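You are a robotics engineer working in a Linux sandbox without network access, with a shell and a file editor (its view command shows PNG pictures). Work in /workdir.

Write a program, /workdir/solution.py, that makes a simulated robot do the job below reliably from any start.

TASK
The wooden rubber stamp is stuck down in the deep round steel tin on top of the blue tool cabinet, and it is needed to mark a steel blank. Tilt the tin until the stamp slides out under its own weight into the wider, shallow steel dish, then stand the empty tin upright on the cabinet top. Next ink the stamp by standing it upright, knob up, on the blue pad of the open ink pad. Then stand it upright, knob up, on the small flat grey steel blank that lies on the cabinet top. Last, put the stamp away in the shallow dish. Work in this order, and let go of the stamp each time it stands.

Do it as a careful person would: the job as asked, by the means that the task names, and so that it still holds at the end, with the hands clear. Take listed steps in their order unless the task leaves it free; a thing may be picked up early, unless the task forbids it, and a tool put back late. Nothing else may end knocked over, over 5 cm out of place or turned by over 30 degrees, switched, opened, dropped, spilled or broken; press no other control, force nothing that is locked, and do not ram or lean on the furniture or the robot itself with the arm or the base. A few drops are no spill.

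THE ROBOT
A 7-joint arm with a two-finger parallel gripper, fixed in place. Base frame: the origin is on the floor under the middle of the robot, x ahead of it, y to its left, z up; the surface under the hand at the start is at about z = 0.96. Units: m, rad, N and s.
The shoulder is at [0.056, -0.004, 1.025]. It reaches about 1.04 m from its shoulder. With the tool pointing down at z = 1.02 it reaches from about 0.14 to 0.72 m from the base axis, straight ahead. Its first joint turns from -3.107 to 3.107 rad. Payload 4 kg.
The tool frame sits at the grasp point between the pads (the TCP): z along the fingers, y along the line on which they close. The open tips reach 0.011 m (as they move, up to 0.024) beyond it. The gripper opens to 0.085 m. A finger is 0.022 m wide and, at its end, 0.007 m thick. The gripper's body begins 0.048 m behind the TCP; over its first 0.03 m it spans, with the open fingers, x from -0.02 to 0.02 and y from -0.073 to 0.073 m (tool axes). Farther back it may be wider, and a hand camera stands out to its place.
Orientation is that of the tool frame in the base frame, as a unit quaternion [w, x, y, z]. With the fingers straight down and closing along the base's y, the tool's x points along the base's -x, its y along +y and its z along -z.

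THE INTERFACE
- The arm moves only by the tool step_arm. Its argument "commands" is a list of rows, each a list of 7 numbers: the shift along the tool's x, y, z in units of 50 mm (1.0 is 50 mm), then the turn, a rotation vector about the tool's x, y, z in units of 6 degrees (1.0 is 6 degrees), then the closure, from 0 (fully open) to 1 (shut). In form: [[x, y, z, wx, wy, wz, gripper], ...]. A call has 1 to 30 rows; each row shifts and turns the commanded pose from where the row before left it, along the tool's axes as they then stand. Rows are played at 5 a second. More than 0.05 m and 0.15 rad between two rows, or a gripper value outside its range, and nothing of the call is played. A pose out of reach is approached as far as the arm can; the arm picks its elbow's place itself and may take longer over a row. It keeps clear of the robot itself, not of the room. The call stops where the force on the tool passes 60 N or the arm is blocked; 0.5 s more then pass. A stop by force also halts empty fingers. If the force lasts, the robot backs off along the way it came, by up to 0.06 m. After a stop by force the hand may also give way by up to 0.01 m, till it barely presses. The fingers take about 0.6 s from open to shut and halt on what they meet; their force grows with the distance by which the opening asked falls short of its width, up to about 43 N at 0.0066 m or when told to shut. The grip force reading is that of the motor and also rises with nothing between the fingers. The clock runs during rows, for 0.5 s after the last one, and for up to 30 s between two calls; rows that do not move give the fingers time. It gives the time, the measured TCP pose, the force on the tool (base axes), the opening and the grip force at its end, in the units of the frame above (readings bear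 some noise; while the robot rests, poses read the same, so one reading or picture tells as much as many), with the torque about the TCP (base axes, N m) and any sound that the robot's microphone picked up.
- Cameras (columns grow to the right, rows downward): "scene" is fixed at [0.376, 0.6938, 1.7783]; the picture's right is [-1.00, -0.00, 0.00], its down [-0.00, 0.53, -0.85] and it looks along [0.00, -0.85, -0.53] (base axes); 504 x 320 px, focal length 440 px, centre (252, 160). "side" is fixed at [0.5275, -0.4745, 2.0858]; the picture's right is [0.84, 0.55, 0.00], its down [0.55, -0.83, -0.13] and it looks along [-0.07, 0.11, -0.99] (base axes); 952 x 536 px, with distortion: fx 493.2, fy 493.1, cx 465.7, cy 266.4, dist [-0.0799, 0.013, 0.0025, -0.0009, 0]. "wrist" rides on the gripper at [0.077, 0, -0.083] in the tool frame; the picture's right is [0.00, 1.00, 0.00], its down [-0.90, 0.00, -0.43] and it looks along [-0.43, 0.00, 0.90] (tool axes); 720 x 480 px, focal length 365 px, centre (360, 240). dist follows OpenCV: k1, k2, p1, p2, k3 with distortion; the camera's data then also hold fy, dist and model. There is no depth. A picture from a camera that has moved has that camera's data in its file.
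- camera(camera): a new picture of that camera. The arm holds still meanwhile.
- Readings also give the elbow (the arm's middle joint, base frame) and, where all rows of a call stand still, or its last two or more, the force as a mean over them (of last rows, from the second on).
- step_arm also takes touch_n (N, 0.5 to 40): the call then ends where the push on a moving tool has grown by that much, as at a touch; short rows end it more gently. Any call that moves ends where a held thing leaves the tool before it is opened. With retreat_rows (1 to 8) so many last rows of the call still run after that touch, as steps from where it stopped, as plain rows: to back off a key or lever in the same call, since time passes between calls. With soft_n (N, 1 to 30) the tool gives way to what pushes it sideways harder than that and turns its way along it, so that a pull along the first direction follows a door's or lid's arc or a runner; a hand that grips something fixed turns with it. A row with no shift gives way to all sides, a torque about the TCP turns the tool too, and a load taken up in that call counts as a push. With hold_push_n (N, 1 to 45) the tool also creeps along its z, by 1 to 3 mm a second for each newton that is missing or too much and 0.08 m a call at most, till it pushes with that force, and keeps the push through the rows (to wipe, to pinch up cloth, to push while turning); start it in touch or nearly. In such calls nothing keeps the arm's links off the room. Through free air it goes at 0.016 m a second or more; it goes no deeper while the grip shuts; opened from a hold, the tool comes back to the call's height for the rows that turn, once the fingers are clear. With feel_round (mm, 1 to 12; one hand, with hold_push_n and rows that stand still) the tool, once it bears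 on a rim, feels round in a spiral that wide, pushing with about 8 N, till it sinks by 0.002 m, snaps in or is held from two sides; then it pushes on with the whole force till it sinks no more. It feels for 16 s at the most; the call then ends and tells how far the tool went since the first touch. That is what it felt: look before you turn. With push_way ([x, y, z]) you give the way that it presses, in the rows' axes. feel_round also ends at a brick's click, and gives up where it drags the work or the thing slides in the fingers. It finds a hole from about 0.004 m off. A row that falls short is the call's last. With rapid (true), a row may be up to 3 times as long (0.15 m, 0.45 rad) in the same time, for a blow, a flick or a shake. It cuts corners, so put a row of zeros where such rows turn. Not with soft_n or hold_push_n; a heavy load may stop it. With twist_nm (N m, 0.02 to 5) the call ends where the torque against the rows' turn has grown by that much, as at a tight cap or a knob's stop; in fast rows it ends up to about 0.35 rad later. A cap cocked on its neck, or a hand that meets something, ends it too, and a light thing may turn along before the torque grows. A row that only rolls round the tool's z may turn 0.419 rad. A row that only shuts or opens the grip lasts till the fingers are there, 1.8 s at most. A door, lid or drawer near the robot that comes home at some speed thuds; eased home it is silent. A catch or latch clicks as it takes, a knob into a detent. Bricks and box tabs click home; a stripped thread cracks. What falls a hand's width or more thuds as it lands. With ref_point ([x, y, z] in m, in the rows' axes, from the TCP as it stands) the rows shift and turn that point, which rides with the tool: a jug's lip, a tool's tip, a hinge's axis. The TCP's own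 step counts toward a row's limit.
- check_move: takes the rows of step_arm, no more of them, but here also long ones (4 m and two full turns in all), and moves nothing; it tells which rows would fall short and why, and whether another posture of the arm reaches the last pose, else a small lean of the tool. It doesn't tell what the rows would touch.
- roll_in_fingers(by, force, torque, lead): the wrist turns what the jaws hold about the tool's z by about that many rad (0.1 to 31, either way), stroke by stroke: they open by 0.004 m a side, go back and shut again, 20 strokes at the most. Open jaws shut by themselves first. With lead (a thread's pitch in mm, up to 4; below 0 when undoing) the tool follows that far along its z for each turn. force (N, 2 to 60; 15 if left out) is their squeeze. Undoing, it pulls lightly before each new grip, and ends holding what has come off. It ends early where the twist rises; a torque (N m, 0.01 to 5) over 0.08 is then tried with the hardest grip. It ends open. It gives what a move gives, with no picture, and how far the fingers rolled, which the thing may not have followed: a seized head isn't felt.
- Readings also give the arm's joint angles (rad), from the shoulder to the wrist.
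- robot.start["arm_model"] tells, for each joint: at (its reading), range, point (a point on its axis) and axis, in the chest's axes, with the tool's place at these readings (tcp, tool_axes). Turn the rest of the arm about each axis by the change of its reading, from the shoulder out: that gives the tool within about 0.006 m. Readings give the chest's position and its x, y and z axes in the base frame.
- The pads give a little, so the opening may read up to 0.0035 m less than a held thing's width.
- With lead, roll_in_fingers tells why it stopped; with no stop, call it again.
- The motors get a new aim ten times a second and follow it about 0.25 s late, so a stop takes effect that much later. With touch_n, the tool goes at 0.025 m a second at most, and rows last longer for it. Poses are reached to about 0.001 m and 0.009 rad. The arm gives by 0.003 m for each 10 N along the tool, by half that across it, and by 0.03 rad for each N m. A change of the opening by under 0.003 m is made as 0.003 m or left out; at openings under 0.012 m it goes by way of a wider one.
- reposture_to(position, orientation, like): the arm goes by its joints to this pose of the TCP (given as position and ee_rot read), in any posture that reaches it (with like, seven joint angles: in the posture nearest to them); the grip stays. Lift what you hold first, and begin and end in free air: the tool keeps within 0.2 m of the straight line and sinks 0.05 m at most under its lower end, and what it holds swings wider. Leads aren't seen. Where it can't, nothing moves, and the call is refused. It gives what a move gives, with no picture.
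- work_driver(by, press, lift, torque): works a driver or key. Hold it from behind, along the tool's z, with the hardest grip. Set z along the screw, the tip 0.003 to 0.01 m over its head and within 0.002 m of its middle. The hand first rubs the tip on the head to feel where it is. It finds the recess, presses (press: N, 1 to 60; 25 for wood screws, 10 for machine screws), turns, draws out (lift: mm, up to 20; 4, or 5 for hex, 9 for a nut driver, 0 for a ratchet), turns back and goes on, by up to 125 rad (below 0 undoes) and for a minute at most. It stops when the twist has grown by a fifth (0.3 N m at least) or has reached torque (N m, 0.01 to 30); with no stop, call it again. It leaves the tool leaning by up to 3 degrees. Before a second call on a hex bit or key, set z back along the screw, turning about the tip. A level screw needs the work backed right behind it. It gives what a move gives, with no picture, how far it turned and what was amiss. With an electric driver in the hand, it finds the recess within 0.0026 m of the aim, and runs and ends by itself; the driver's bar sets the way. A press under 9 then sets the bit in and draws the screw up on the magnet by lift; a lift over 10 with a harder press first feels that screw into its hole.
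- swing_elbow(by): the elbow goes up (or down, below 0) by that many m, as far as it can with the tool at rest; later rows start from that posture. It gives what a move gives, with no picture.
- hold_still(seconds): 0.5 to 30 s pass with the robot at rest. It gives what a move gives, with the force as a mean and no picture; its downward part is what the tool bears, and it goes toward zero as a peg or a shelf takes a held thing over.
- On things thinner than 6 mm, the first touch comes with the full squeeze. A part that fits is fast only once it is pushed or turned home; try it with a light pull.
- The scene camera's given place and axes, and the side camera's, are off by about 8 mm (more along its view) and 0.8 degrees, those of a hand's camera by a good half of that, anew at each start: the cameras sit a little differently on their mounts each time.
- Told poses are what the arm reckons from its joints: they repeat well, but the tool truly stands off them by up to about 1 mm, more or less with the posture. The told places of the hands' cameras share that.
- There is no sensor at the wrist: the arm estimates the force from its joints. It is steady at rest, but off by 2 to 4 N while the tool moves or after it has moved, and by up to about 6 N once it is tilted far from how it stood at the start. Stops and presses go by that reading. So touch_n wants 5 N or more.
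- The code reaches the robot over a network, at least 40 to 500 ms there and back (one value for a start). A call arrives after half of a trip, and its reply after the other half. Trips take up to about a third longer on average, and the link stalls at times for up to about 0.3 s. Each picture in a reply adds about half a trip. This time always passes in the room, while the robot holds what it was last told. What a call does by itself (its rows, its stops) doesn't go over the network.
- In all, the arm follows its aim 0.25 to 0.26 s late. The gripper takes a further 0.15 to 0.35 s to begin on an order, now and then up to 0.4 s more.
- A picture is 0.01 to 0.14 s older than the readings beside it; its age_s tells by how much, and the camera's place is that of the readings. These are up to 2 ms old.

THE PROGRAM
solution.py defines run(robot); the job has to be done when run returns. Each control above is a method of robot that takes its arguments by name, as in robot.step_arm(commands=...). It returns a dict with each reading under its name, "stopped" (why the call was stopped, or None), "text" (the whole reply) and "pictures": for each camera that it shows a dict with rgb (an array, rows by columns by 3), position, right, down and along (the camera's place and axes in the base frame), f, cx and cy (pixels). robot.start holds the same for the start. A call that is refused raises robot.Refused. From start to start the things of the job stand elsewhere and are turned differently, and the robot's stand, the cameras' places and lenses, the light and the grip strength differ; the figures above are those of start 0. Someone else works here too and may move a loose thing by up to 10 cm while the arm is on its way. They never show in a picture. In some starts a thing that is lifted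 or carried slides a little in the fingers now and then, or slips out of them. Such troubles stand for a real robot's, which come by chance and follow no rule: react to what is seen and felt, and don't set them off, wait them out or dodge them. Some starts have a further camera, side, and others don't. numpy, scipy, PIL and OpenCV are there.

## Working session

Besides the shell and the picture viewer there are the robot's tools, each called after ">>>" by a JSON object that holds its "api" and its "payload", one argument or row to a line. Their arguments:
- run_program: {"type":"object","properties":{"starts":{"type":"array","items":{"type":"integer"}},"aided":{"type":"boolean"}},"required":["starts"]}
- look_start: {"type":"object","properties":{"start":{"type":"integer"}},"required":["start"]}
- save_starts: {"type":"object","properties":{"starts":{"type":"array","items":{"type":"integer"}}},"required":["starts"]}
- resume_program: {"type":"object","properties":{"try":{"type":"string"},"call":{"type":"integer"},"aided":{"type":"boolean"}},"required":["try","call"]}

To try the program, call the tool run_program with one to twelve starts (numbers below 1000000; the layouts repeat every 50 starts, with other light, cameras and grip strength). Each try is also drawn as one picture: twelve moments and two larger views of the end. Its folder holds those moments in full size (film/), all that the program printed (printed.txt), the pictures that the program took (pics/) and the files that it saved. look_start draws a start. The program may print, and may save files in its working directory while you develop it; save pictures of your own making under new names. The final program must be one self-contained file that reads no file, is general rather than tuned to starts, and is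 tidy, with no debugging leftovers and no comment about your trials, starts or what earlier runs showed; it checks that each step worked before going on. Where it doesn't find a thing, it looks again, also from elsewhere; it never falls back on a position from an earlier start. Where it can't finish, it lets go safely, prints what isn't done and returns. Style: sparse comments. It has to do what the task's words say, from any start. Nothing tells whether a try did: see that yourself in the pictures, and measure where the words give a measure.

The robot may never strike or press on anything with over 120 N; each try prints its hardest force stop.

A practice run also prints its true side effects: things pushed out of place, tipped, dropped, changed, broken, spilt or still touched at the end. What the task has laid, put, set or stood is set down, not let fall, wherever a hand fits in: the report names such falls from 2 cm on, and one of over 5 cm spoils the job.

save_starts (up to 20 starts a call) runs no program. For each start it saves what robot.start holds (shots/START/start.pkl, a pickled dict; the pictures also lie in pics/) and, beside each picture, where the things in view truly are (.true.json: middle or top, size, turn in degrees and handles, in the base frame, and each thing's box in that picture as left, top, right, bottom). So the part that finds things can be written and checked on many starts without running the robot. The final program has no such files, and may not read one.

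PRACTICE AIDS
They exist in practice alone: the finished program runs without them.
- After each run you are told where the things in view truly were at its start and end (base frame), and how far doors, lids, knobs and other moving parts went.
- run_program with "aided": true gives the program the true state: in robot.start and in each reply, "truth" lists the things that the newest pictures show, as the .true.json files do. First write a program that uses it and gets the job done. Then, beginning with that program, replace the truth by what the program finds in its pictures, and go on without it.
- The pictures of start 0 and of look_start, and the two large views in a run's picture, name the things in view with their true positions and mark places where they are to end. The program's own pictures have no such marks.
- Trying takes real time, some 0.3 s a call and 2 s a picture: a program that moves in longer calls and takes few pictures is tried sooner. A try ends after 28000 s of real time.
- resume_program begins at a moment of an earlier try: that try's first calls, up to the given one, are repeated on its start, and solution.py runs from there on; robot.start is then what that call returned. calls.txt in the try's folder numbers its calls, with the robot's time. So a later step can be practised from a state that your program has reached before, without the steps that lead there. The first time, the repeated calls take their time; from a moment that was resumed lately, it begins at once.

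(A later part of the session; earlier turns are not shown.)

```bash
cd /workdir && ls && wc -l src/* solution.py && cat sm.sh && cat src/f_job*
```

```text
__pycache__
build.sh
ed.py
exp2.py
exp3.py
exphead.py
explib.py
lg.sh
lib0.py
lib_old.py
log.txt
mont.py
mv.py
o.txt
pics
res.pkl
runs
shots
sm.sh
solution.py
solution_exp3.py
src
start0
sv.py
t1.py
t2.py
t20.py
t21.py
t22.py
t23.py
t24.py
t25.py
t3.py
t4.py
t5.py
t6.py
t7.py
t8.py
t9.py
tab.py
te.py
tp.py
tp1.txt
tq.py
tq_dish.txt
tq_mat.txt
tv.py
v
vlib.py
vw.py
   117 src/a_geom.py
   139 src/b_arm.py
   259 src/c_vision.py
   157 src/d_fit.py
    10 src/dbg.py
   240 src/e_plan.py
   158 src/e_room.py
   407 src/f_job.py
  1487 solution.py
  2974 total
#!/bin/bash
# one-line summaries of a batch
for d in $(ls -d runs/$(printf %03d $1)_* | sort -t t -k3 -n); do n=${d##*start}; echo -n "$n: "; grep -E 'STEP|touched|margin|!!|MOVED|reposture' $d/log.txt | sed 's/STEP \([a-z]*\) .* \([0-9]*\)\..*/\1@\2/; s/touched at \(-*[0-9]*\).*/t\1/; s/margin \([a-z]\)[a-z]* \[\(-*[0-9]*\)[.0-9]*, \(-*[0-9]*\)[.0-9]*\] \([0-9]*\).*/\1(\2,\3,\4)/; s/reposture.*/RP/; s/ has slipped out of the fingers/ SLIP/; s/!! /!/; s/the //g' | tr -s ' \n' ' '; echo; done


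# ---------------------------------------------------------------- the job

GOOD_MATCH, GOOD_FIT = 0.8, 0.5
GRIP_WIDTHS = {"tin": (0.003, 0.016), "stamp": (0.009, 0.04)}
SWEEP = [(-0.15, 0.0, 0.2, 0.38), (0.15, 0.0, 0.2, 0.38), (0.0, 0.0, 0.25, 0.46),
         (0.19, -0.1, 0.14, 0.3), (0.19, 0.1, 0.14, 0.3), (-0.19, 0.1, 0.14, 0.3), (-0.19, -0.1, 0.14, 0.3)]


def apart(a, b, height=0.0):
    return norm(along(a - b, height))


class Job:
    def __init__(self, robot):
        self.robot, self.arm = robot, Arm(robot)
        self.load = self.held = self.sighting = self.tin_home = None
        self.balance = np.ones(3, np.float32)
        pictures = robot.start["pictures"]
        self.picture = pictures["wrist"]
        self.told = inv(self.arm.T) @ camera_pose(self.picture)
        self.mount = calibrate([View(self.picture)], self.told)[0]
        self.room = Room(self.arm.kin, find_cabinet([self.view(self.picture), View(pictures["scene"])], 4)[0])
        self.things = self.room.things
        self.shots = []  #DBG

    # moving

    def balls(self):
        return with_load(self.arm.width, self.load, self.held)

    def holds(self):
        low, high = GRIP_WIDTHS[self.load]
        return low < self.arm.width < high

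    def move(self, poses, step=0.03, angle=0.12, **options):
        arrived = self.arm.move(poses, step, angle, **options)
        if self.load and not self.holds():
            raise Trouble(f"the {self.load} has slipped out of the fingers")
        if not arrived:
            raise Trouble(f"the arm did not get there ({self.arm.stopped or 'it fell short'})")

    def rise(self, room):
        """Go straight up till the hand and its load are that far over everything."""
        lowest = placed(self.arm.T, self.balls())[:, 2].min()
        if lowest < TOP + room:
            self.arm.move([self.arm.kin.drawn_in(raised(self.arm.T, h), 0.0) if h > 0.06 else raised(self.arm.T, h)
                           for h in np.linspace(0, TOP + room - lowest, 5)[1:]])

    def untwist(self):
        """Take up an easy posture of the arm, high over the cabinet."""
        self.rise(0.17)
        posture = plan_posture(self.room, self.arm.q, self.balls(), self.headings())
        if posture is not None:
            self.arm.reposture(posture)

    def plan(self, what, planner, *options):
        """The plan for the first option that has one, if need be from another posture."""
        for last in (False, True):
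            for option in options:
                plan = planner(self.room, self.arm, *option)
                if plan is not None:
                    return plan
            if not last:
                self.untwist()
        raise Trouble(f"there is no way to {what}")

    def grasp(self, name, grasp):
        """Go down on a thing, grip it and lift it."""
        self.move([grasp], 0.006, touch_n=10)
        self.arm.grip(0.0)
        self.load, self.held, self.sighting = name, inv(self.arm.T) @ self.things.pop(name), None
        if not self.holds():
            self.arm.grip(PINCH_OPENING if name == "tin" else KNOB_OPENING)
            self.things[name], self.load = self.arm.T @ self.held, None
            raise Trouble(f"the fingers missed the {name}")
        self.move([raised(self.arm.T, 0.03)], 0.01)

    def set_down(self, put, slack=0.012):
        """Lower the load till it bears, let go and draw back."""
        self.move([raised(put, 0.012 + slack)], 0.006, touch_n=8)
        for _ in range(3):
            self.arm.move([raised(put, -slack)], 0.001, touch_n=6)
            if not self.holds():
                raise Trouble(f"the {self.load} has slipped out of the fingers")
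            if self.arm.force[2] > 2 or self.arm.T[2, 3] < put[2, 3] + 0.003:
                break
        log('  touched at', (self.arm.T[2, 3] - put[2, 3]) * 1000)  #DBG
        if not self.arm.stopped or self.arm.T[2, 3] < put[2, 3] - 0.0065:
            raise Trouble(f"the {self.load} met nothing to stand on")
        self.let_go()

    def let_go(self):
        self.arm.grip(PINCH_OPENING if self.load == "tin" else KNOB_OPENING + 0.006)
        self.things[self.load], self.load = self.arm.T @ self.held, None
        self.move([raised(self.arm.T, 0.05)], 0.012)

    def recover(self):
        self.sighting = None
        if self.load and not self.holds():
            self.things[self.load], self.load = standing(*(self.arm.T @ self.held)[:2, 3]), None
        self.rise(0.04 if self.load else 0.12)

    # looking

    def view(self, picture):
        hand = camera_pose(picture) @ inv(self.told)
        return View(picture, hand @ self.mount, hand, self.arm.width)

    def snap(self):
        reply = self.robot.camera(camera="wrist")
        self.picture = reply["pictures"]["wrist"]
        self.shots.append((self.picture, self.mount, self.told, self.arm.width, self.load, self.held, reply.get('truth'), self.balance))  #DBG
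        log('picture', len(self.shots), *[(t['name'][-5:], t['centre'], t['yaw'], t['tilt'], t.get('handles')) for t in reply.get('truth', []) if t['name'] in ('rubber stamp', 'scrap tin')])  #DBG
        return self.view(self.picture)

    def past_load(self, view):
        if not self.load:
            return view
        return view.past(apply(view.hand @ self.held, TIN_POINTS if self.load == "tin" else STAMP_POINTS))

    def headings(self):
        """The ways in which the hand may be turned: the tin upright, else the camera looking down."""
        return turn(2, YAWS) @ pose(R=self.held[:3, :3].T) if self.load == "tin" else LOOKING_DOWN

    def look(self, point, radius, distance):
        if not self.load and self.arm.width < OPEN - 0.005:
            self.rise(0.11)
            self.arm.grip(OPEN)
        if not self.load and abs(self.arm.q[2]) > 0.8:
            self.untwist()
        view = self.past_load(self.view(self.picture))
        self.move(self.plan("look there", plan_look, (self.balls(), view, self.headings(), point, radius, distance)))
        view = self.past_load(self.snap())
        self.notice_moves(view)
        return view

    def find(self, view, name, reach=0.13, least_seen=0.7):
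        if name in LEVELS and "stamp" in self.things:
            view = view.past(apply(self.things["stamp"], STAMP_POINTS))
        return find(view, name, self.room.cabinet, self.things, self.things.get(name), reach, least_seen)

    def notice_moves(self, view):
        for name in SHAPES:
            if name in self.things and in_sight(view, name, self.things[name]) > 0.3:
                T, match = self.find(view, name)
                if match > 0.9 and in_sight(view, name, T) > 0.7 and apart(T, self.things[name]) > 0.012:
                    log('MOVED', name)  #DBG
                    self.things[name] = T

    def still_there(self, view, name):
        if name and in_sight(view, name, self.things[name]) > 0.12 and self.find(view, name, 0.006, 0.1)[1] < 0.45:
            raise Trouble(f"the {name} is no longer where it was")

    def sweep(self, around=None):
        spots = [((self.room.cabinet @ [x, y, 0.02, 1])[:3], radius, distance) for x, y, radius, distance in SWEEP]
        if around is not None:
            spots = [(around, 0.17, 0.36)] + sorted(spots, key=lambda spot: norm(spot[0] - around) - spot[2])
        return spots

    def survey(self):
        """Look over the cabinet, the least seen part first, till the things are found."""
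        self.untwist()
        pictures, matches, spots, views = [self.picture], {}, self.sweep(), []

        def seen(spot):
            points = spot[0] + np.vstack([ring(spot[1] * k, n=16) for k in (0.3, 0.6, 0.9)])
            return np.minimum(sum(sample(blur(view.free, 15), view.project(points)) > 0.95 for view in views), 2).mean()

        for n in range(len(spots)):
            self.look(*spots.pop(0 if n < 2 else np.argmin([seen(spot) for spot in spots])))
            pictures.append(self.picture)
            if n == 0:
                continue
            self.mount = calibrate([View(p) for p in pictures], self.told)[0]
            views = [self.view(p) for p in pictures]
            self.room.cabinet = find_cabinet(views, 2)[0]
            self.balance = white_balance(views[1], self.room.cabinet)
            log('cabinet', self.room.cabinet[:2, 3], bearing(self.room.cabinet[:3, 0]) / DEG)  #DBG
            for name in SHAPES:
                for view in views[1:] if n == 1 else views[-1:]:
                    T, match = find(view, name, self.room.cabinet, self.things)
                    if match > matches.get(name, GOOD_MATCH):
                        self.things[name], matches[name] = T, match
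            if len(self.things) == len(SHAPES) or n > 1 and set(SHAPES) - set(self.things) == {"tape"}:
                return
        raise Trouble("not found: " + ", ".join(set(SHAPES) - set(self.things) - {"tape"}))

    def locate(self, name):
        """Look at a thing from close by, and search for it if it has gone."""
        height = SHAPES[name][1] * UP
        spots = self.sweep(self.things[name][:3, 3] if name in self.things else None)
        for _ in range(len(spots) + 3):
            known = self.things.get(name)
            if known is None and not spots:
                break
            view = self.look(*(spots.pop(0) if known is None else (known[:3, 3] + height, 0.085, 0.24)))
            T, match = self.find(view, name)
            self.things.pop(name, None)
            if match > GOOD_MATCH:
                self.things[name] = T
                if known is not None and apart(T, known) < 0.04:
                    return view
        raise Trouble(f"the {name} is not to be found")

    def spot_stamp(self, view):
        best, most = None, GOOD_FIT
        for uv in wood_spots(view, self.balance):
            point = view.on_plane(uv, TOP + 0.035)
            if most < 0.8 and self.room.on_cabinet(point):
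                level = TOP + LEVELS.get(self.room.under(point), 0)
                T, quality = spot_stamp(view, self.balance, view.on_plane(uv, level + 0.025), level)
                if quality > most:
                    best, most = T, quality
        return best

    def locate_stamp(self):
        known = self.things.get("stamp")
        spots = self.sweep(None if known is None else known[:3, 3])
        for _ in range(len(spots) + 3):
            if known is None and not spots:
                break
            middle = None if known is None else along(known, STAMP_MIDDLE)
            view = self.look(*(spots.pop(0) if known is None else (middle, 0.07, 0.21)))
            before, known = known, self.spot_stamp(view)
            if known is not None:
                self.things["stamp"] = known
                if before is not None and apart(known, before, STAMP_MIDDLE) < 0.05:
                    self.sighting = Silhouette(view, self.balance, along(known, STAMP_MIDDLE))
                    return view
        raise Trouble("the stamp is not to be found")

    def refit(self):
        """See how the load sits in the fingers."""
        view = self.snap()
        if self.load == "tin":
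            spread = np.array([0.004, 0.001, 0.004, 0.03, 0.1, 0.05])
            T, quality = fit_tin(view, view.hand @ self.held, spread, view.hand)
        else:
            T, quality = fit_held_stamp(view, self.balance, self.held)
        if quality < GOOD_FIT:
            raise Trouble(f"the {self.load} is not seen in the fingers")
        self.held = inv(view.hand) @ T
        return self.past_load(view)

    # the tin

    def take_tin(self):
        self.locate("tin")
        way, grasp = self.plan("grip the tin for pouring", plan_pinch, ())
        self.move(way)
        self.arm.grip(PINCH_OPENING)
        T, match = self.find(self.snap(), "tin", 0.015, 0.5)
        if match < 0.7:
            raise Trouble("the tin is no longer where it was")
        grasp, self.things["tin"] = T @ inv(self.things["tin"]) @ grasp, T
        self.tin_home = T[:3, 3]
        self.move([raised(grasp, 0.03)])
        self.grasp("tin", grasp)

    def pour(self, steepest):
        self.refit()
        self.locate("dish")
        way, path = self.plan("pour", plan_pour, (self.held, steepest))
        tins = path @ self.held
        self.move([*way, *path[1:POUR_FROM + 1]], 0.025, 0.1)
        self.still_there(self.refit(), "dish")
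        path, merit = clear_pour(self.room, tins @ inv(self.held), self.held)
        if merit < 0:
            raise Trouble("the tin has shifted in the fingers")
        self.move(path[POUR_FROM + 1:], 0.008, 0.035)
        self.robot.hold_still(seconds=1.0)
        self.snap()  #DBG
        away = shift(*(-0.03 * tins[-1, :2, 2]), 0.03)
        self.move([away @ path[-1]], 0.008)
        self.snap()  #DBG
        self.move(raised(path[-3::-2], 0.04), 0.03, 0.14)

    def in_dish(self, stamp):
        return stamp is not None and apart(stamp, self.things["dish"], STAMP_MIDDLE) < DISH_R

    def empty_tin(self):
        if not self.load:
            self.take_tin()
        for steepest in (STEEPEST, 135, 150):
            self.pour(steepest)
            stamp = self.spot_stamp(self.locate("dish"))
            if self.in_dish(stamp):
                self.things["stamp"] = stamp
                return
        raise Trouble("the stamp is not in the dish")

    def stand_tin(self):
        if self.load:
            self.refit()
            goals = tin_goals(self.room, self.tin_home)
            way, put = self.plan("set the tin down", plan_set_down, ("tin", self.held, PINCH_OPENING, *goals))
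            goal = put @ self.held
            self.move(way, 0.025, 0.1)
            self.refit()
            self.set_down(upright_at(goal, self.arm.T @ self.held) @ inv(self.held))
        self.locate("tin")

    # the stamp

    def aims(self, name, stamp):
        """Where the stamp is to go; failing that, where it would be easier to grip."""
        return [standing_goals(self.room, name), spare_goals(self.room, stamp, True),
                spare_goals(self.room, stamp, False)]

    def take_stamp(self, name):
        if self.sighting is None:
            self.locate_stamp()
        stamp = self.things["stamp"]
        aims = self.aims(name, stamp)
        options = [(KNOB, *goals) for goals in aims] + [(NECK, *aims[-1])]
        way, grasp = self.plan("grip the stamp", plan_pick, *options)
        self.move(way)
        self.arm.grip(KNOB_OPENING)
        second = Silhouette(self.snap(), self.balance, along(stamp, STAMP_MIDDLE))
        T, quality = fit_stamp([self.sighting, second], rolled(stamp),
                               np.array([0.003, 0.003, 0.0015, 0.08, 0.08, 0.08]), 40.0)
        self.things["stamp"] = T
        if quality < GOOD_FIT or apart(T, stamp, KNOB) > 0.008:
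            raise Trouble("the stamp is no longer where it was")
        grasp = pose(along(T - stamp, KNOB)) @ grasp
        grasp = raised(grasp, self.room.lift_needed(grasp[None], hand_balls(KNOB_OPENING), 0.0, ["stamp"])[0])
        self.move([raised(grasp, 0.035)])
        self.grasp("stamp", grasp)

    def put_stamp(self, name):
        self.refit()
        options = [("stamp", self.held, KNOB_OPENING, *goals) for goals in self.aims(name, self.arm.T @ self.held)]
        way, put = self.plan("set the stamp down", plan_set_down, *options)
        goal = put @ self.held
        self.move(way, 0.025, 0.1)
        self.still_there(self.refit(), self.room.under(along(goal, STAMP_MIDDLE)))
        if norm(rotvec(goal @ inv(self.held) @ inv(put))) > 0.2:
            raise Trouble("the stamp has turned in the fingers")
        self.set_down(goal @ inv(self.held))

    def rests_on(self, name, view):
        stamp = self.things["stamp"]
        T, match = self.find(view, name, 0.13, 0.4)
        if match > 0.7 and in_sight(view, name, T) > 0.7:
            self.things[name] = T
        if name == "dish":
            return self.in_dish(stamp) and along(stamp, 0.01)[2] < TOP + DISH_H
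        corners = np.abs(apply(inv(self.things[name]) @ stamp, box(0.029, 0.014, [0.0])))[:, :2]
        log('  margin', name, (np.array(SHAPES[name][0]) / 2 - corners).min(0) * 1000, tilt(stamp) / DEG)  #DBG
        return tilt(stamp) < 12 * DEG and np.all(corners < np.array(SHAPES[name][0]) / 2 + 0.002)

    def bring(self, name):
        for _ in range(4):
            self.locate(name)
            if not self.load:
                self.take_stamp(name)
            self.put_stamp(name)
            if self.rests_on(name, self.locate_stamp()):
                return
        raise Trouble(f"the stamp does not rest on the {name}")

    # the whole

    def persist(self, step, tries=7):
        for _ in range(tries):
            try:
                step()
                return True
            except (Trouble, self.robot.Refused) as trouble:
                print(trouble)
                self.recover()
        return False

    def give_up(self):
        if self.load:
            try:
                self.stand_tin() if self.load == "tin" else self.put_stamp("dish")
            except (Trouble, self.robot.Refused):
                self.recover()
        if self.load:
            self.arm.move([raised(self.arm.T, TOP - placed(self.arm.T, self.balls())[:, 2].min() - 0.01)],
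                          0.003, touch_n=6)
            self.arm.grip(KNOB_OPENING)
            self.load = None
        self.rise(0.12)


def run(robot):
    job = Job(robot)
    steps = [("find the things", job.survey),
             ("pour the stamp into the dish", job.empty_tin),
             ("stand the tin on the cabinet", job.stand_tin),
             ("ink the stamp", lambda: job.bring("pad")),
             ("stand the stamp on the blank", lambda: job.bring("blank")),
             ("put the stamp in the dish", lambda: job.bring("dish"))]
    for n, (_, step) in enumerate(steps):
        log('STEP', steps[n][0], job.arm.reply['t'])  #DBG
        if not job.persist(step):
            job.give_up()
            print("Not done:", "; ".join(name for name, _ in steps[n:]))
            pickle.dump(job.shots, open('shots.pkl', 'wb'))  #DBG
            return
        if n == STOP_AFTER: break  #DBG
    pickle.dump(job.shots, open('shots.pkl', 'wb'))  #DBG
    print("Done.")
```

```bash
cd /workdir && cat src/a_geom.py src/b_arm.py src/dbg.py src/e_room.py
```

```text
"""Pour the stamp out of its tin, stand it on the ink pad and on the blank, and put it in the dish."""
import copy

import cv2
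import numpy as np
from scipy import ndimage
from scipy.optimize import least_squares
from scipy.spatial.transform import Rotation

TOP = 0.96
CABINET = (0.656, 0.436)
TIN_R, TIN_H = 0.055, 0.075
DISH_R, DISH_H, DISH_FLOOR_R, DISH_FLOOR = 0.074, 0.042, 0.058, 0.014
TAPE_R, TAPE_H = 0.056, 0.025
PAD, PAD_H = (0.100, 0.063), 0.013
BLANK, BLANK_H = (0.100, 0.050), 0.008
KNOB, KNOB_R, NECK = 0.061, 0.0155, 0.033
OPEN = 0.085
UP = np.array([0.0, 0.0, 1.0])
DEG = np.pi / 180


class Trouble(Exception):
    """A step that did not work."""


# ---------------------------------------------------------------- geometry

def pose(p=(0, 0, 0), R=np.eye(3)):
    p, R = np.asarray(p, float), np.asarray(R, float)
    T = np.zeros(np.broadcast_shapes(p.shape[:-1], R.shape[:-2]) + (4, 4))
    T[..., :3, :3], T[..., :3, 3], T[..., 3, 3] = R, p, 1
    return T


def turn(axis, angle):
    """Turn about coordinate axis 0, 1 or 2."""
    angle = np.asarray(angle, float)
    i, j = (axis + 1) % 3, (axis + 2) % 3
    T = np.zeros(angle.shape + (4, 4))
    T[..., 3, 3] = T[..., axis, axis] = 1
    T[..., i, i] = T[..., j, j] = np.cos(angle)
    T[..., j, i] = np.sin(angle)
    T[..., i, j] = -T[..., j, i]
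    return T


def shift(x=0.0, y=0.0, z=0.0):
    return pose(np.stack(np.broadcast_arrays(x, y, z), -1))


def twist(v):
    """Pose from a shift and a rotation vector."""
    return pose(v[:3], Rotation.from_rotvec(v[3:6]).as_matrix())


def inv(T):
    return np.linalg.inv(T)


def apply(T, points):
    return np.asarray(points) @ np.swapaxes(T[..., :3, :3], -1, -2) + T[..., None, :3, 3]


def along(T, height):
    """The point at that height on the pose's z axis."""
    return T[..., :3, 3] + height * T[..., :3, 2]


def rotvec(T):
    return Rotation.from_matrix(T[..., :3, :3]).as_rotvec()


def norm(v):
    return np.linalg.norm(v, axis=-1)


def wrap(angle, period=2 * np.pi):
    return (angle + period / 2) % period - period / 2


def bearing(v):
    return np.arctan2(v[..., 1], v[..., 0])


def tilt(T):
    return np.arccos(np.clip(T[..., 2, 2], -1, 1))


def standing(x, y, yaw=0.0, z=TOP):
    return shift(x, y, z) @ turn(2, yaw)


def hand_down(yaw, lean=0.0):
    """Fingers down with the camera towards yaw, then leant so that they point that way."""
    return turn(2, yaw) @ turn(0, np.pi) @ turn(1, lean)


def subdivide(start, poses, step, angle):
    out = []
    for T in poses:
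        d, w = T[:3, 3] - start[:3, 3], rotvec(inv(start) @ T)
        n = max(1, int(np.ceil(max(norm(d) / step, norm(w) / angle))))
        t = np.arange(1, n + 1)[:, None] / n
        out.extend(pose(start[:3, 3] + t * d, start[:3, :3] @ Rotation.from_rotvec(t * w).as_matrix()))
        start = T
    return np.array(out)


def ring(radius, z=0.0, n=48):
    a = np.arange(n) * 2 * np.pi / n
    return np.stack([radius * np.cos(a), radius * np.sin(a), np.full(n, z)], -1)


def grid(*axes):
    return [a.ravel() for a in np.meshgrid(*axes, indexing="ij")]


# ---------------------------------------------------------------- the arm

def tip_reach(width):
    return np.interp(width, [0.0, 0.025, 0.047, 0.065, OPEN], [0.024, 0.024, 0.022, 0.018, 0.011])


def hand_balls(width):
    """Balls (x, y, z, radius) in the tool frame that cover the hand; the pads come first."""
    half, tip = width / 2, tip_reach(width)
    pads = [(x, s * (half + y), tip - z, 0.004) for s in (-1, 1) for x in (-0.007, 0.007)
            for y, z in ((0.004, 0.004), (0.004, 0.018), (0.004, 0.032), (0.009, 0.011), (0.009, 0.025))]
    links = []
    for s in (-1, 1):
        for t in np.linspace(0, 1, 4):
            inner = (1 - t) * np.array([half + 0.007, tip - 0.046]) + t * np.array([0.013, -0.075])
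            outer = (1 - t) * np.array([half + 0.022, tip - 0.047]) + t * np.array([0.062, -0.08])
            links += [(x, s * inner[0], inner[1], 0.008) for x in (-0.011, 0.011)]
            links += [(x, s * outer[0], outer[1], 0.008) for x in (-0.006, 0.006)]
    body = [(0, y, -0.07, 0.022) for y in (-0.018, 0.018)]
    body += [(0, 0, z, 0.04) for z in np.arange(-0.115, -0.28, -0.04)] + [(0, 0, -0.31, 0.055)]
    body += [(0.083, 0, -0.1, 0.021), (0.05, 0, -0.112, 0.01)]
    body += [(-0.044, y, z, 0.016) for y in (-0.009, 0.009) for z in (-0.093, -0.114)]
    body += [(0.058, y, -0.155, 0.023) for y in (-0.028, 0, 0.028)]
    return np.array(pads + links + body)


PAD_BALLS = 20


class Kinematics:
    """The arm as shoulder, elbow and wrist; it follows rows with the least joint motion."""

    def __init__(self, start):
        model = start["arm_model"]
        point = np.array(model["point"])
        self.shoulder = np.array(start["chest position"]) + [point[0, 0], point[0, 1], point[1, 2]]
        self.upper, self.fore = norm(point[3] - point[1]), norm(point[5] - point[3])
        self.hand = norm(model["tcp"] - point[5])
        self.low, self.high = np.array(model["range"]).T
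        self.low[3] = 0.2

    def chain(self, q):
        upper = turn(2, q[..., 0]) @ turn(1, q[..., 1])
        fore = upper @ turn(2, -q[..., 2]) @ turn(1, q[..., 3])
        wrist = fore @ turn(2, -q[..., 4])
        T = wrist @ turn(1, q[..., 5]) @ turn(2, np.pi - q[..., 6])
        e = self.shoulder + self.upper * upper[..., :3, 2]
        w = e + self.fore * fore[..., :3, 2]
        T[..., :3, 3] = w + self.hand * T[..., :3, 2]
        return T, e, w, (upper, fore, wrist)

    def solve(self, T, branch):
        """Joints with the elbow up; branch is the sign of the wrist's bend."""
        w = T[..., :3, 3] - self.hand * T[..., :3, 2] - self.shoulder
        c = (norm(w) ** 2 - self.upper ** 2 - self.fore ** 2) / (2 * self.upper * self.fore)
        q4 = np.arccos(np.clip(c, -1, 1))
        q1 = bearing(w)
        q2 = np.arctan2(norm(w[..., :2]), w[..., 2]) - np.arctan2(
            self.fore * np.sin(q4), self.upper + self.fore * np.cos(q4))
        M = turn(1, -q2 - q4) @ turn(2, -q1) @ T @ turn(2, np.pi)
        q5 = -np.arctan2(branch * M[..., 1, 2], branch * M[..., 0, 2])
        q7 = -np.arctan2(branch * M[..., 2, 1], -branch * M[..., 2, 0])
        return np.stack([q1, q2, 0 * q1, q4, q5, branch * tilt(M), q7], -1)

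    def margin(self, q):
        """Room to the joints' ends; the rolling joints drift, so they need more."""
        room = np.minimum(q - self.low, self.high - q)
        return (room * [1, 1, 0.5, 1, 0.5, 1.5, 0.5]).min(-1)

    def ease(self, T):
        return np.maximum(self.margin(self.solve(T, 1)), self.margin(self.solve(T, -1)))

    def drawn_in(self, T, least):
        """The poses moved towards the shoulder, by least or as far as an easy reach asks."""
        w = T[..., :3, 3] - self.hand * T[..., :3, 2] - self.shoulder
        reach = np.sqrt(np.maximum((0.945 * (self.upper + self.fore)) ** 2 - (w[..., 2] + 0.03) ** 2, 0))
        share = np.maximum(np.maximum(norm(w[..., :2]) - reach, least), 0) / norm(w[..., :2])
        return shift(-share * w[..., 0], -share * w[..., 1]) @ T

    def follow(self, q, poses):
        out = []
        for goal in subdivide(self.chain(q)[0], poses, 0.025, 0.1):
            for _ in range(2):
                T, e, w, (upper, fore, wrist) = self.chain(q)
                axes = np.array([UP, upper[:3, 1], -upper[:3, 2], fore[:3, 1], -fore[:3, 2],
                                 wrist[:3, 1], -T[:3, 2]])
                pivots = np.array([self.shoulder] * 3 + [e, e, w, w])
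                J = np.hstack([np.cross(axes, T[:3, 3] - pivots), axes]).T
                miss = np.r_[goal[:3, 3] - T[:3, 3], rotvec(goal @ inv(T))]
                q = q + J.T @ np.linalg.solve(J @ J.T + 1e-5 * np.eye(6), miss)
            out.append(q)
        return np.array(out)


class Arm:
    def __init__(self, robot):
        self.robot = robot
        self.kin = Kinematics(robot.start)
        self.closure = 0.0
        self.read(robot.start)

    def read(self, reply):
        w, x, y, z = reply["ee_rot"]
        self.T = pose(reply["position"], Rotation.from_quat([x, y, z, w]).as_matrix())
        self.q = np.array(reply["joint angles"])
        self.width = reply["width"]
        self.force = np.array(reply["contact_force"])
        self.stopped = reply["stopped"]
        self.reply = reply  #DBG

    def move(self, poses, step=0.03, angle=0.12, **options):
        """Go through the poses; False if the arm stopped or fell short."""
        path = subdivide(self.T, poses, step, angle)
        for part in np.array_split(path, (len(path) + 27) // 28):
            part = subdivide(self.T, part, 0.048, 0.145)[:30]
            steps = inv(np.concatenate([[self.T], part[:-1]])) @ part
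            rows = np.c_[steps[:, :3, 3] / 0.05, rotvec(steps) / (6 * DEG), np.full(len(part), self.closure)]
            pred = self.kin.follow(self.q, part)[-1]  #DBG
            self.read(self.robot.step_arm(commands=rows.tolist(), **options))
            miss = inv(self.T) @ part[-1]
            log('  move', len(rows), 't', self.reply['t'], 'at', self.T[:3, 3], 'miss', round(norm(miss[:3, 3]) * 1000, 1), norm(rotvec(miss)), 'q', np.round(self.q, 2), 'dq', round(np.abs(pred - self.q).max(), 2), 'F', self.force, 'w', self.width, self.stopped, [(k, v) for k, v in self.reply.items() if k not in USUAL and 'stopped' not in k])  #DBG
            if self.stopped or norm(miss[:3, 3]) > 0.012 or norm(rotvec(miss)) > 0.08:
                return False
        return True

    def grip(self, width):
        self.closure = float(np.clip(1 - width / OPEN, 0, 1))
        self.read(self.robot.step_arm(commands=[[0, 0, 0, 0, 0, 0, self.closure]]))
        log('  grip', width, self.width, self.reply['grip_force'], self.force, self.stopped, [(k, v) for k, v in self.reply.items() if k not in USUAL])  #DBG

    def reposture(self, q):
        T = self.kin.chain(q)[0]
        x, y, z, w = Rotation.from_matrix(T[:3, :3]).as_quat()
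        try:
            self.read(self.robot.reposture_to(position=T[:3, 3].tolist(), orientation=[w, x, y, z], like=q.tolist()))
        except self.robot.Refused as refusal:
            print("the arm keeps its posture:", refusal)
        log('  reposture', q, self.q, self.reply['t'], self.stopped)  #DBG

import pickle, time
USUAL = ('stopped', 'text', 't', 'position', 'ee_rot', 'contact_force', 'ft_torque', 'width', 'grip_force', 'joint angles', 'elbow', "joints allow a turn about the tool's z of", 'chest position', 'chest axes', 'truth', 'pictures')
STOP_AFTER = 9
_print = print
def log(*a):
    with open('log.txt', 'a') as f:
        _print(*[np.round(x, 3).tolist() if isinstance(x, (np.ndarray, float, np.floating)) else x for x in a if not (x is None or (isinstance(x, list) and not x))], file=f)
def print(*a, **k):
    _print(*a, **k); log('!!', *a)

# ---------------------------------------------------------------- free room and ways through it

STAMP_BALLS = np.array([(x, y, 0.0085, 0.0085) for x in (-0.024, -0.008, 0.008, 0.024) for y in (-0.009, 0.009)]
                       + [(0, 0, 0.03, 0.009), (0, 0, KNOB, KNOB_R)])
TIN_BALLS = np.c_[TIN_POINTS, np.full(len(TIN_POINTS), 0.001)]
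LEVELS = {"dish": DISH_FLOOR, "pad": PAD_H, "blank": BLANK_H}
MAST = np.array([-0.06, 0.17])


def placed(T, balls):
    centres = apply(T, balls[:, :3])
    return np.concatenate([centres, np.broadcast_to(balls[:, 3:], centres.shape[:-1] + (1,))], -1)


def to_block(*beyond):
    """Signed distance to a block, from how far a point lies beyond each pair of its faces."""
    beyond = np.stack(np.broadcast_arrays(*beyond), -1)
    return norm(np.maximum(beyond, 0)) + np.minimum(beyond.max(-1), 0)


def to_dish(r, h):
    rise = np.array([DISH_R - DISH_FLOOR_R, DISH_H - DISH_FLOOR])
    offset = np.stack([r - DISH_FLOOR_R, h - DISH_FLOOR], -1)
    wall = norm(offset - np.clip(offset @ rise / (rise @ rise), 0, 1)[..., None] * rise) - 0.0015
    under = (r < DISH_R) & (h < DISH_FLOOR + np.maximum(r - DISH_FLOOR_R, 0) * rise[1] / rise[0])
    return np.minimum(np.where(under, -wall - 0.003, wall), to_block(r - DISH_FLOOR_R, h - DISH_FLOOR))


class Room:
    """The cabinet, which stands in a corner, and the things on it."""

    def __init__(self, kin, cabinet, things=()):
        self.kin = kin
        self.cabinet = cabinet
        self.things = dict(things)

    def without(self, name):
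        return Room(self.kin, self.cabinet, {k: T for k, T in self.things.items() if k != name})

    def to_walls(self, points):
        local = apply(inv(self.cabinet), points)
        return np.minimum.reduce([CABINET[1] / 2 + 0.01 - local[..., 1], CABINET[0] / 2 + 0.04 - local[..., 0],
                                  norm(points[..., :2] - MAST) - 0.08])

    def gaps(self, balls, skip=()):
        points, h = balls[..., :3], balls[..., 2] - TOP
        edge = (np.abs(apply(inv(self.cabinet), points)[..., :2]) - np.array(CABINET) / 2).max(-1)
        gaps = [h, self.to_walls(points), to_block(np.abs(edge + 0.005) - 0.008, h - 0.012),
                to_block(norm(points[..., :2] - self.kin.shoulder[:2]) - 0.08, h - 0.3)]
        for name, T in self.things.items():
            if name in skip:
                continue
            local = apply(inv(T), points)
            x, y, z, r = np.abs(local[..., 0]), np.abs(local[..., 1]), local[..., 2], norm(local[..., :2])
            if name == "dish":
                gaps.append(to_dish(r, z))
            elif name == "tin":
                gaps.append(to_block(r - TIN_R, np.abs(z - TIN_H / 2) - TIN_H / 2))
            elif name == "tape":
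                gaps.append(to_block(r - TAPE_R, z - TAPE_H))
            elif name == "pad":
                gaps += [to_block(x - 0.055, y - 0.036, z - 0.016), to_block(x - 0.055, y - 0.108, z - 0.008)]
            elif name == "blank":
                gaps.append(to_block(x - BLANK[0] / 2, y - BLANK[1] / 2, z - BLANK_H))
            elif name == "stamp":
                gaps += [to_block(x - 0.031, y - 0.016, np.abs(z - 0.0085) - 0.0085),
                         to_block(r - KNOB_R, np.abs(z - 0.039) - 0.039)]
        return np.minimum.reduce(gaps) - balls[..., 3]

    def gap(self, poses, balls, skip=()):
        return self.gaps(placed(poses, balls), skip).min(-1)

    def lift_needed(self, poses, balls, room, skip=()):
        """How far each pose has to be raised to have that much room."""
        lift = np.zeros(poses.shape[:-2])
        for _ in range(25):
            short = room - self.gap(shift(0, 0, lift) @ poses, balls, skip)
            if short.max() < 2e-4:
                break
            lift += np.where(short > 0, np.minimum(short + 0.001, 0.012), 0)
        return lift

    def trace(self, q, path):
        """The joints at the path's end, and how comfortably the arm gets there (below 0: not at all)."""
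        joints = np.vstack([q, self.kin.follow(q, path)])
        _, elbow, wrist, _ = self.kin.chain(joints)
        links = np.stack([elbow, (elbow + wrist) / 2], 1)
        margin = self.kin.margin(joints)
        steps = np.diff(joints, axis=0)
        spare = [np.min(margin[1:] + np.maximum(0.05 - margin[0], 0) + 0.2 * 0.7 ** np.arange(1, len(margin))),
                 margin[-1], 0.7 - np.abs(steps).max(), 0.6 - 0.045 * norm(steps).sum(),
                 5 * (self.to_walls(links).min() - 0.06), 5 * (links[..., 2].min() - TOP - 0.14)]
        return joints[-1], min(spare) - 0.03

    def route(self, q, start, goal, balls, onward=()):
        """A clear way for the tool to the goal from which the onward poses can be reached too.

        Gives the way, the joints after the onward poses and the comfort of it all."""
        length = norm(goal[:3, 3] - start[:3, 3]) / 0.03 + min(self.travel(q, goal), 4.0) / 0.25
        t = np.linspace(0, 1, 4 + int(length))[:, None]
        line = start[:3, 3] + t * (goal[:3, 3] - start[:3, 3])
        ways = [pose(line, start[:3, :3] @ Rotation.from_rotvec(t * rotvec(inv(start) @ goal)).as_matrix())]
        ends = [self.kin.solve(goal, branch) for branch in (1, -1)]
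        for end in sorted((e for e in ends if self.kin.margin(e) > 0), key=lambda e: norm(e - q)):
            swing = self.kin.chain(q + t * (end - q))[0]
            ways += [pose(line, swing[:, :3, :3]), swing]
        tight = self.gap(np.array([start, goal]), balls)
        steps = 0.01 * np.arange(len(t))
        room = np.minimum(0.02, np.minimum(tight[0] + steps, tight[1] + steps[::-1]))
        best = None, None, -1.0
        for way in ways:
            way[0], way[-1] = start, goal
            lift = self.lift_needed(way, balls, room)
            if len(balls) == len(hand_balls(OPEN)):
                lowest = placed(way, balls)[..., 2].min(-1)
                lift = np.maximum(lift, np.minimum(TOP + 0.11 - lowest, 2.5 * np.minimum(steps, steps[::-1])))
            lift[1:-1] = np.maximum(lift[1:-1], 0.7 * np.maximum(lift[:-2], lift[2:]))
            way = (shift(0, 0, lift) @ way)[1:]
            if self.gap(subdivide(start, way, 0.015, 0.08), balls).min() < min(0.008, tight.min() - 0.003):
                continue
            end, comfort = self.trace(q, [*way, *onward])
            if comfort > best[2]:
                best = way, end, comfort
            if comfort > 0.25:
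                break
        return best

    def travel(self, q, poses):
        """A rough measure of the joints' motion to each pose."""
        ends = np.stack([self.kin.solve(poses, branch) for branch in (1, -1)])
        return (norm(ends - q) + 10 * (self.kin.margin(ends) < 0.05)).min(0)

    def on_cabinet(self, point):
        return np.all(np.abs(inv(self.cabinet) @ [*point, 1])[:2] < np.array(CABINET) / 2 + 0.01)

    def under(self, point):
        """The name of the thing under the point, or None over the mat."""
        for name in LEVELS:
            if name in self.things:
                local, shape = np.abs(inv(self.things[name]) @ [*point, 1])[:2], SHAPES[name][0]
                if norm(local) < shape if np.isscalar(shape) else np.all(local < np.array(shape) / 2):
                    return name
        return None

    def free_places(self, near, radius):
        """Places on the mat for a round thing, and costs that are low for roomy ones close to near."""
        x, y = grid(np.arange(-0.33, 0.33, 0.01), np.arange(-0.22, 0.22, 0.01))
        inner = (np.abs(x) < CABINET[0] / 2 - radius - 0.025) & (np.abs(y) < CABINET[1] / 2 - radius - 0.025)
        places = apply(self.cabinet, np.c_[x, y, 0 * x][inner])
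        room = np.full(len(places), 0.08)
        for name, T in self.things.items():
            local = np.abs(apply(inv(T), places))
            half = {"pad": (0.055, 0.108), "blank": (0.05, 0.025)}.get(name)
            gap = (to_block(local[:, 0] - half[0], local[:, 1] - half[1]) if half else
                   norm(places[:, :2] - T[:2, 3]) - {"dish": DISH_R, "stamp": 0.07}.get(name, TAPE_R))
            room = np.minimum(room, gap - radius)
        return places, norm(places[:, :2] - near[:2]) + 1.5 * (0.08 - room) + np.where(room < 0.012, np.inf, 0)
```

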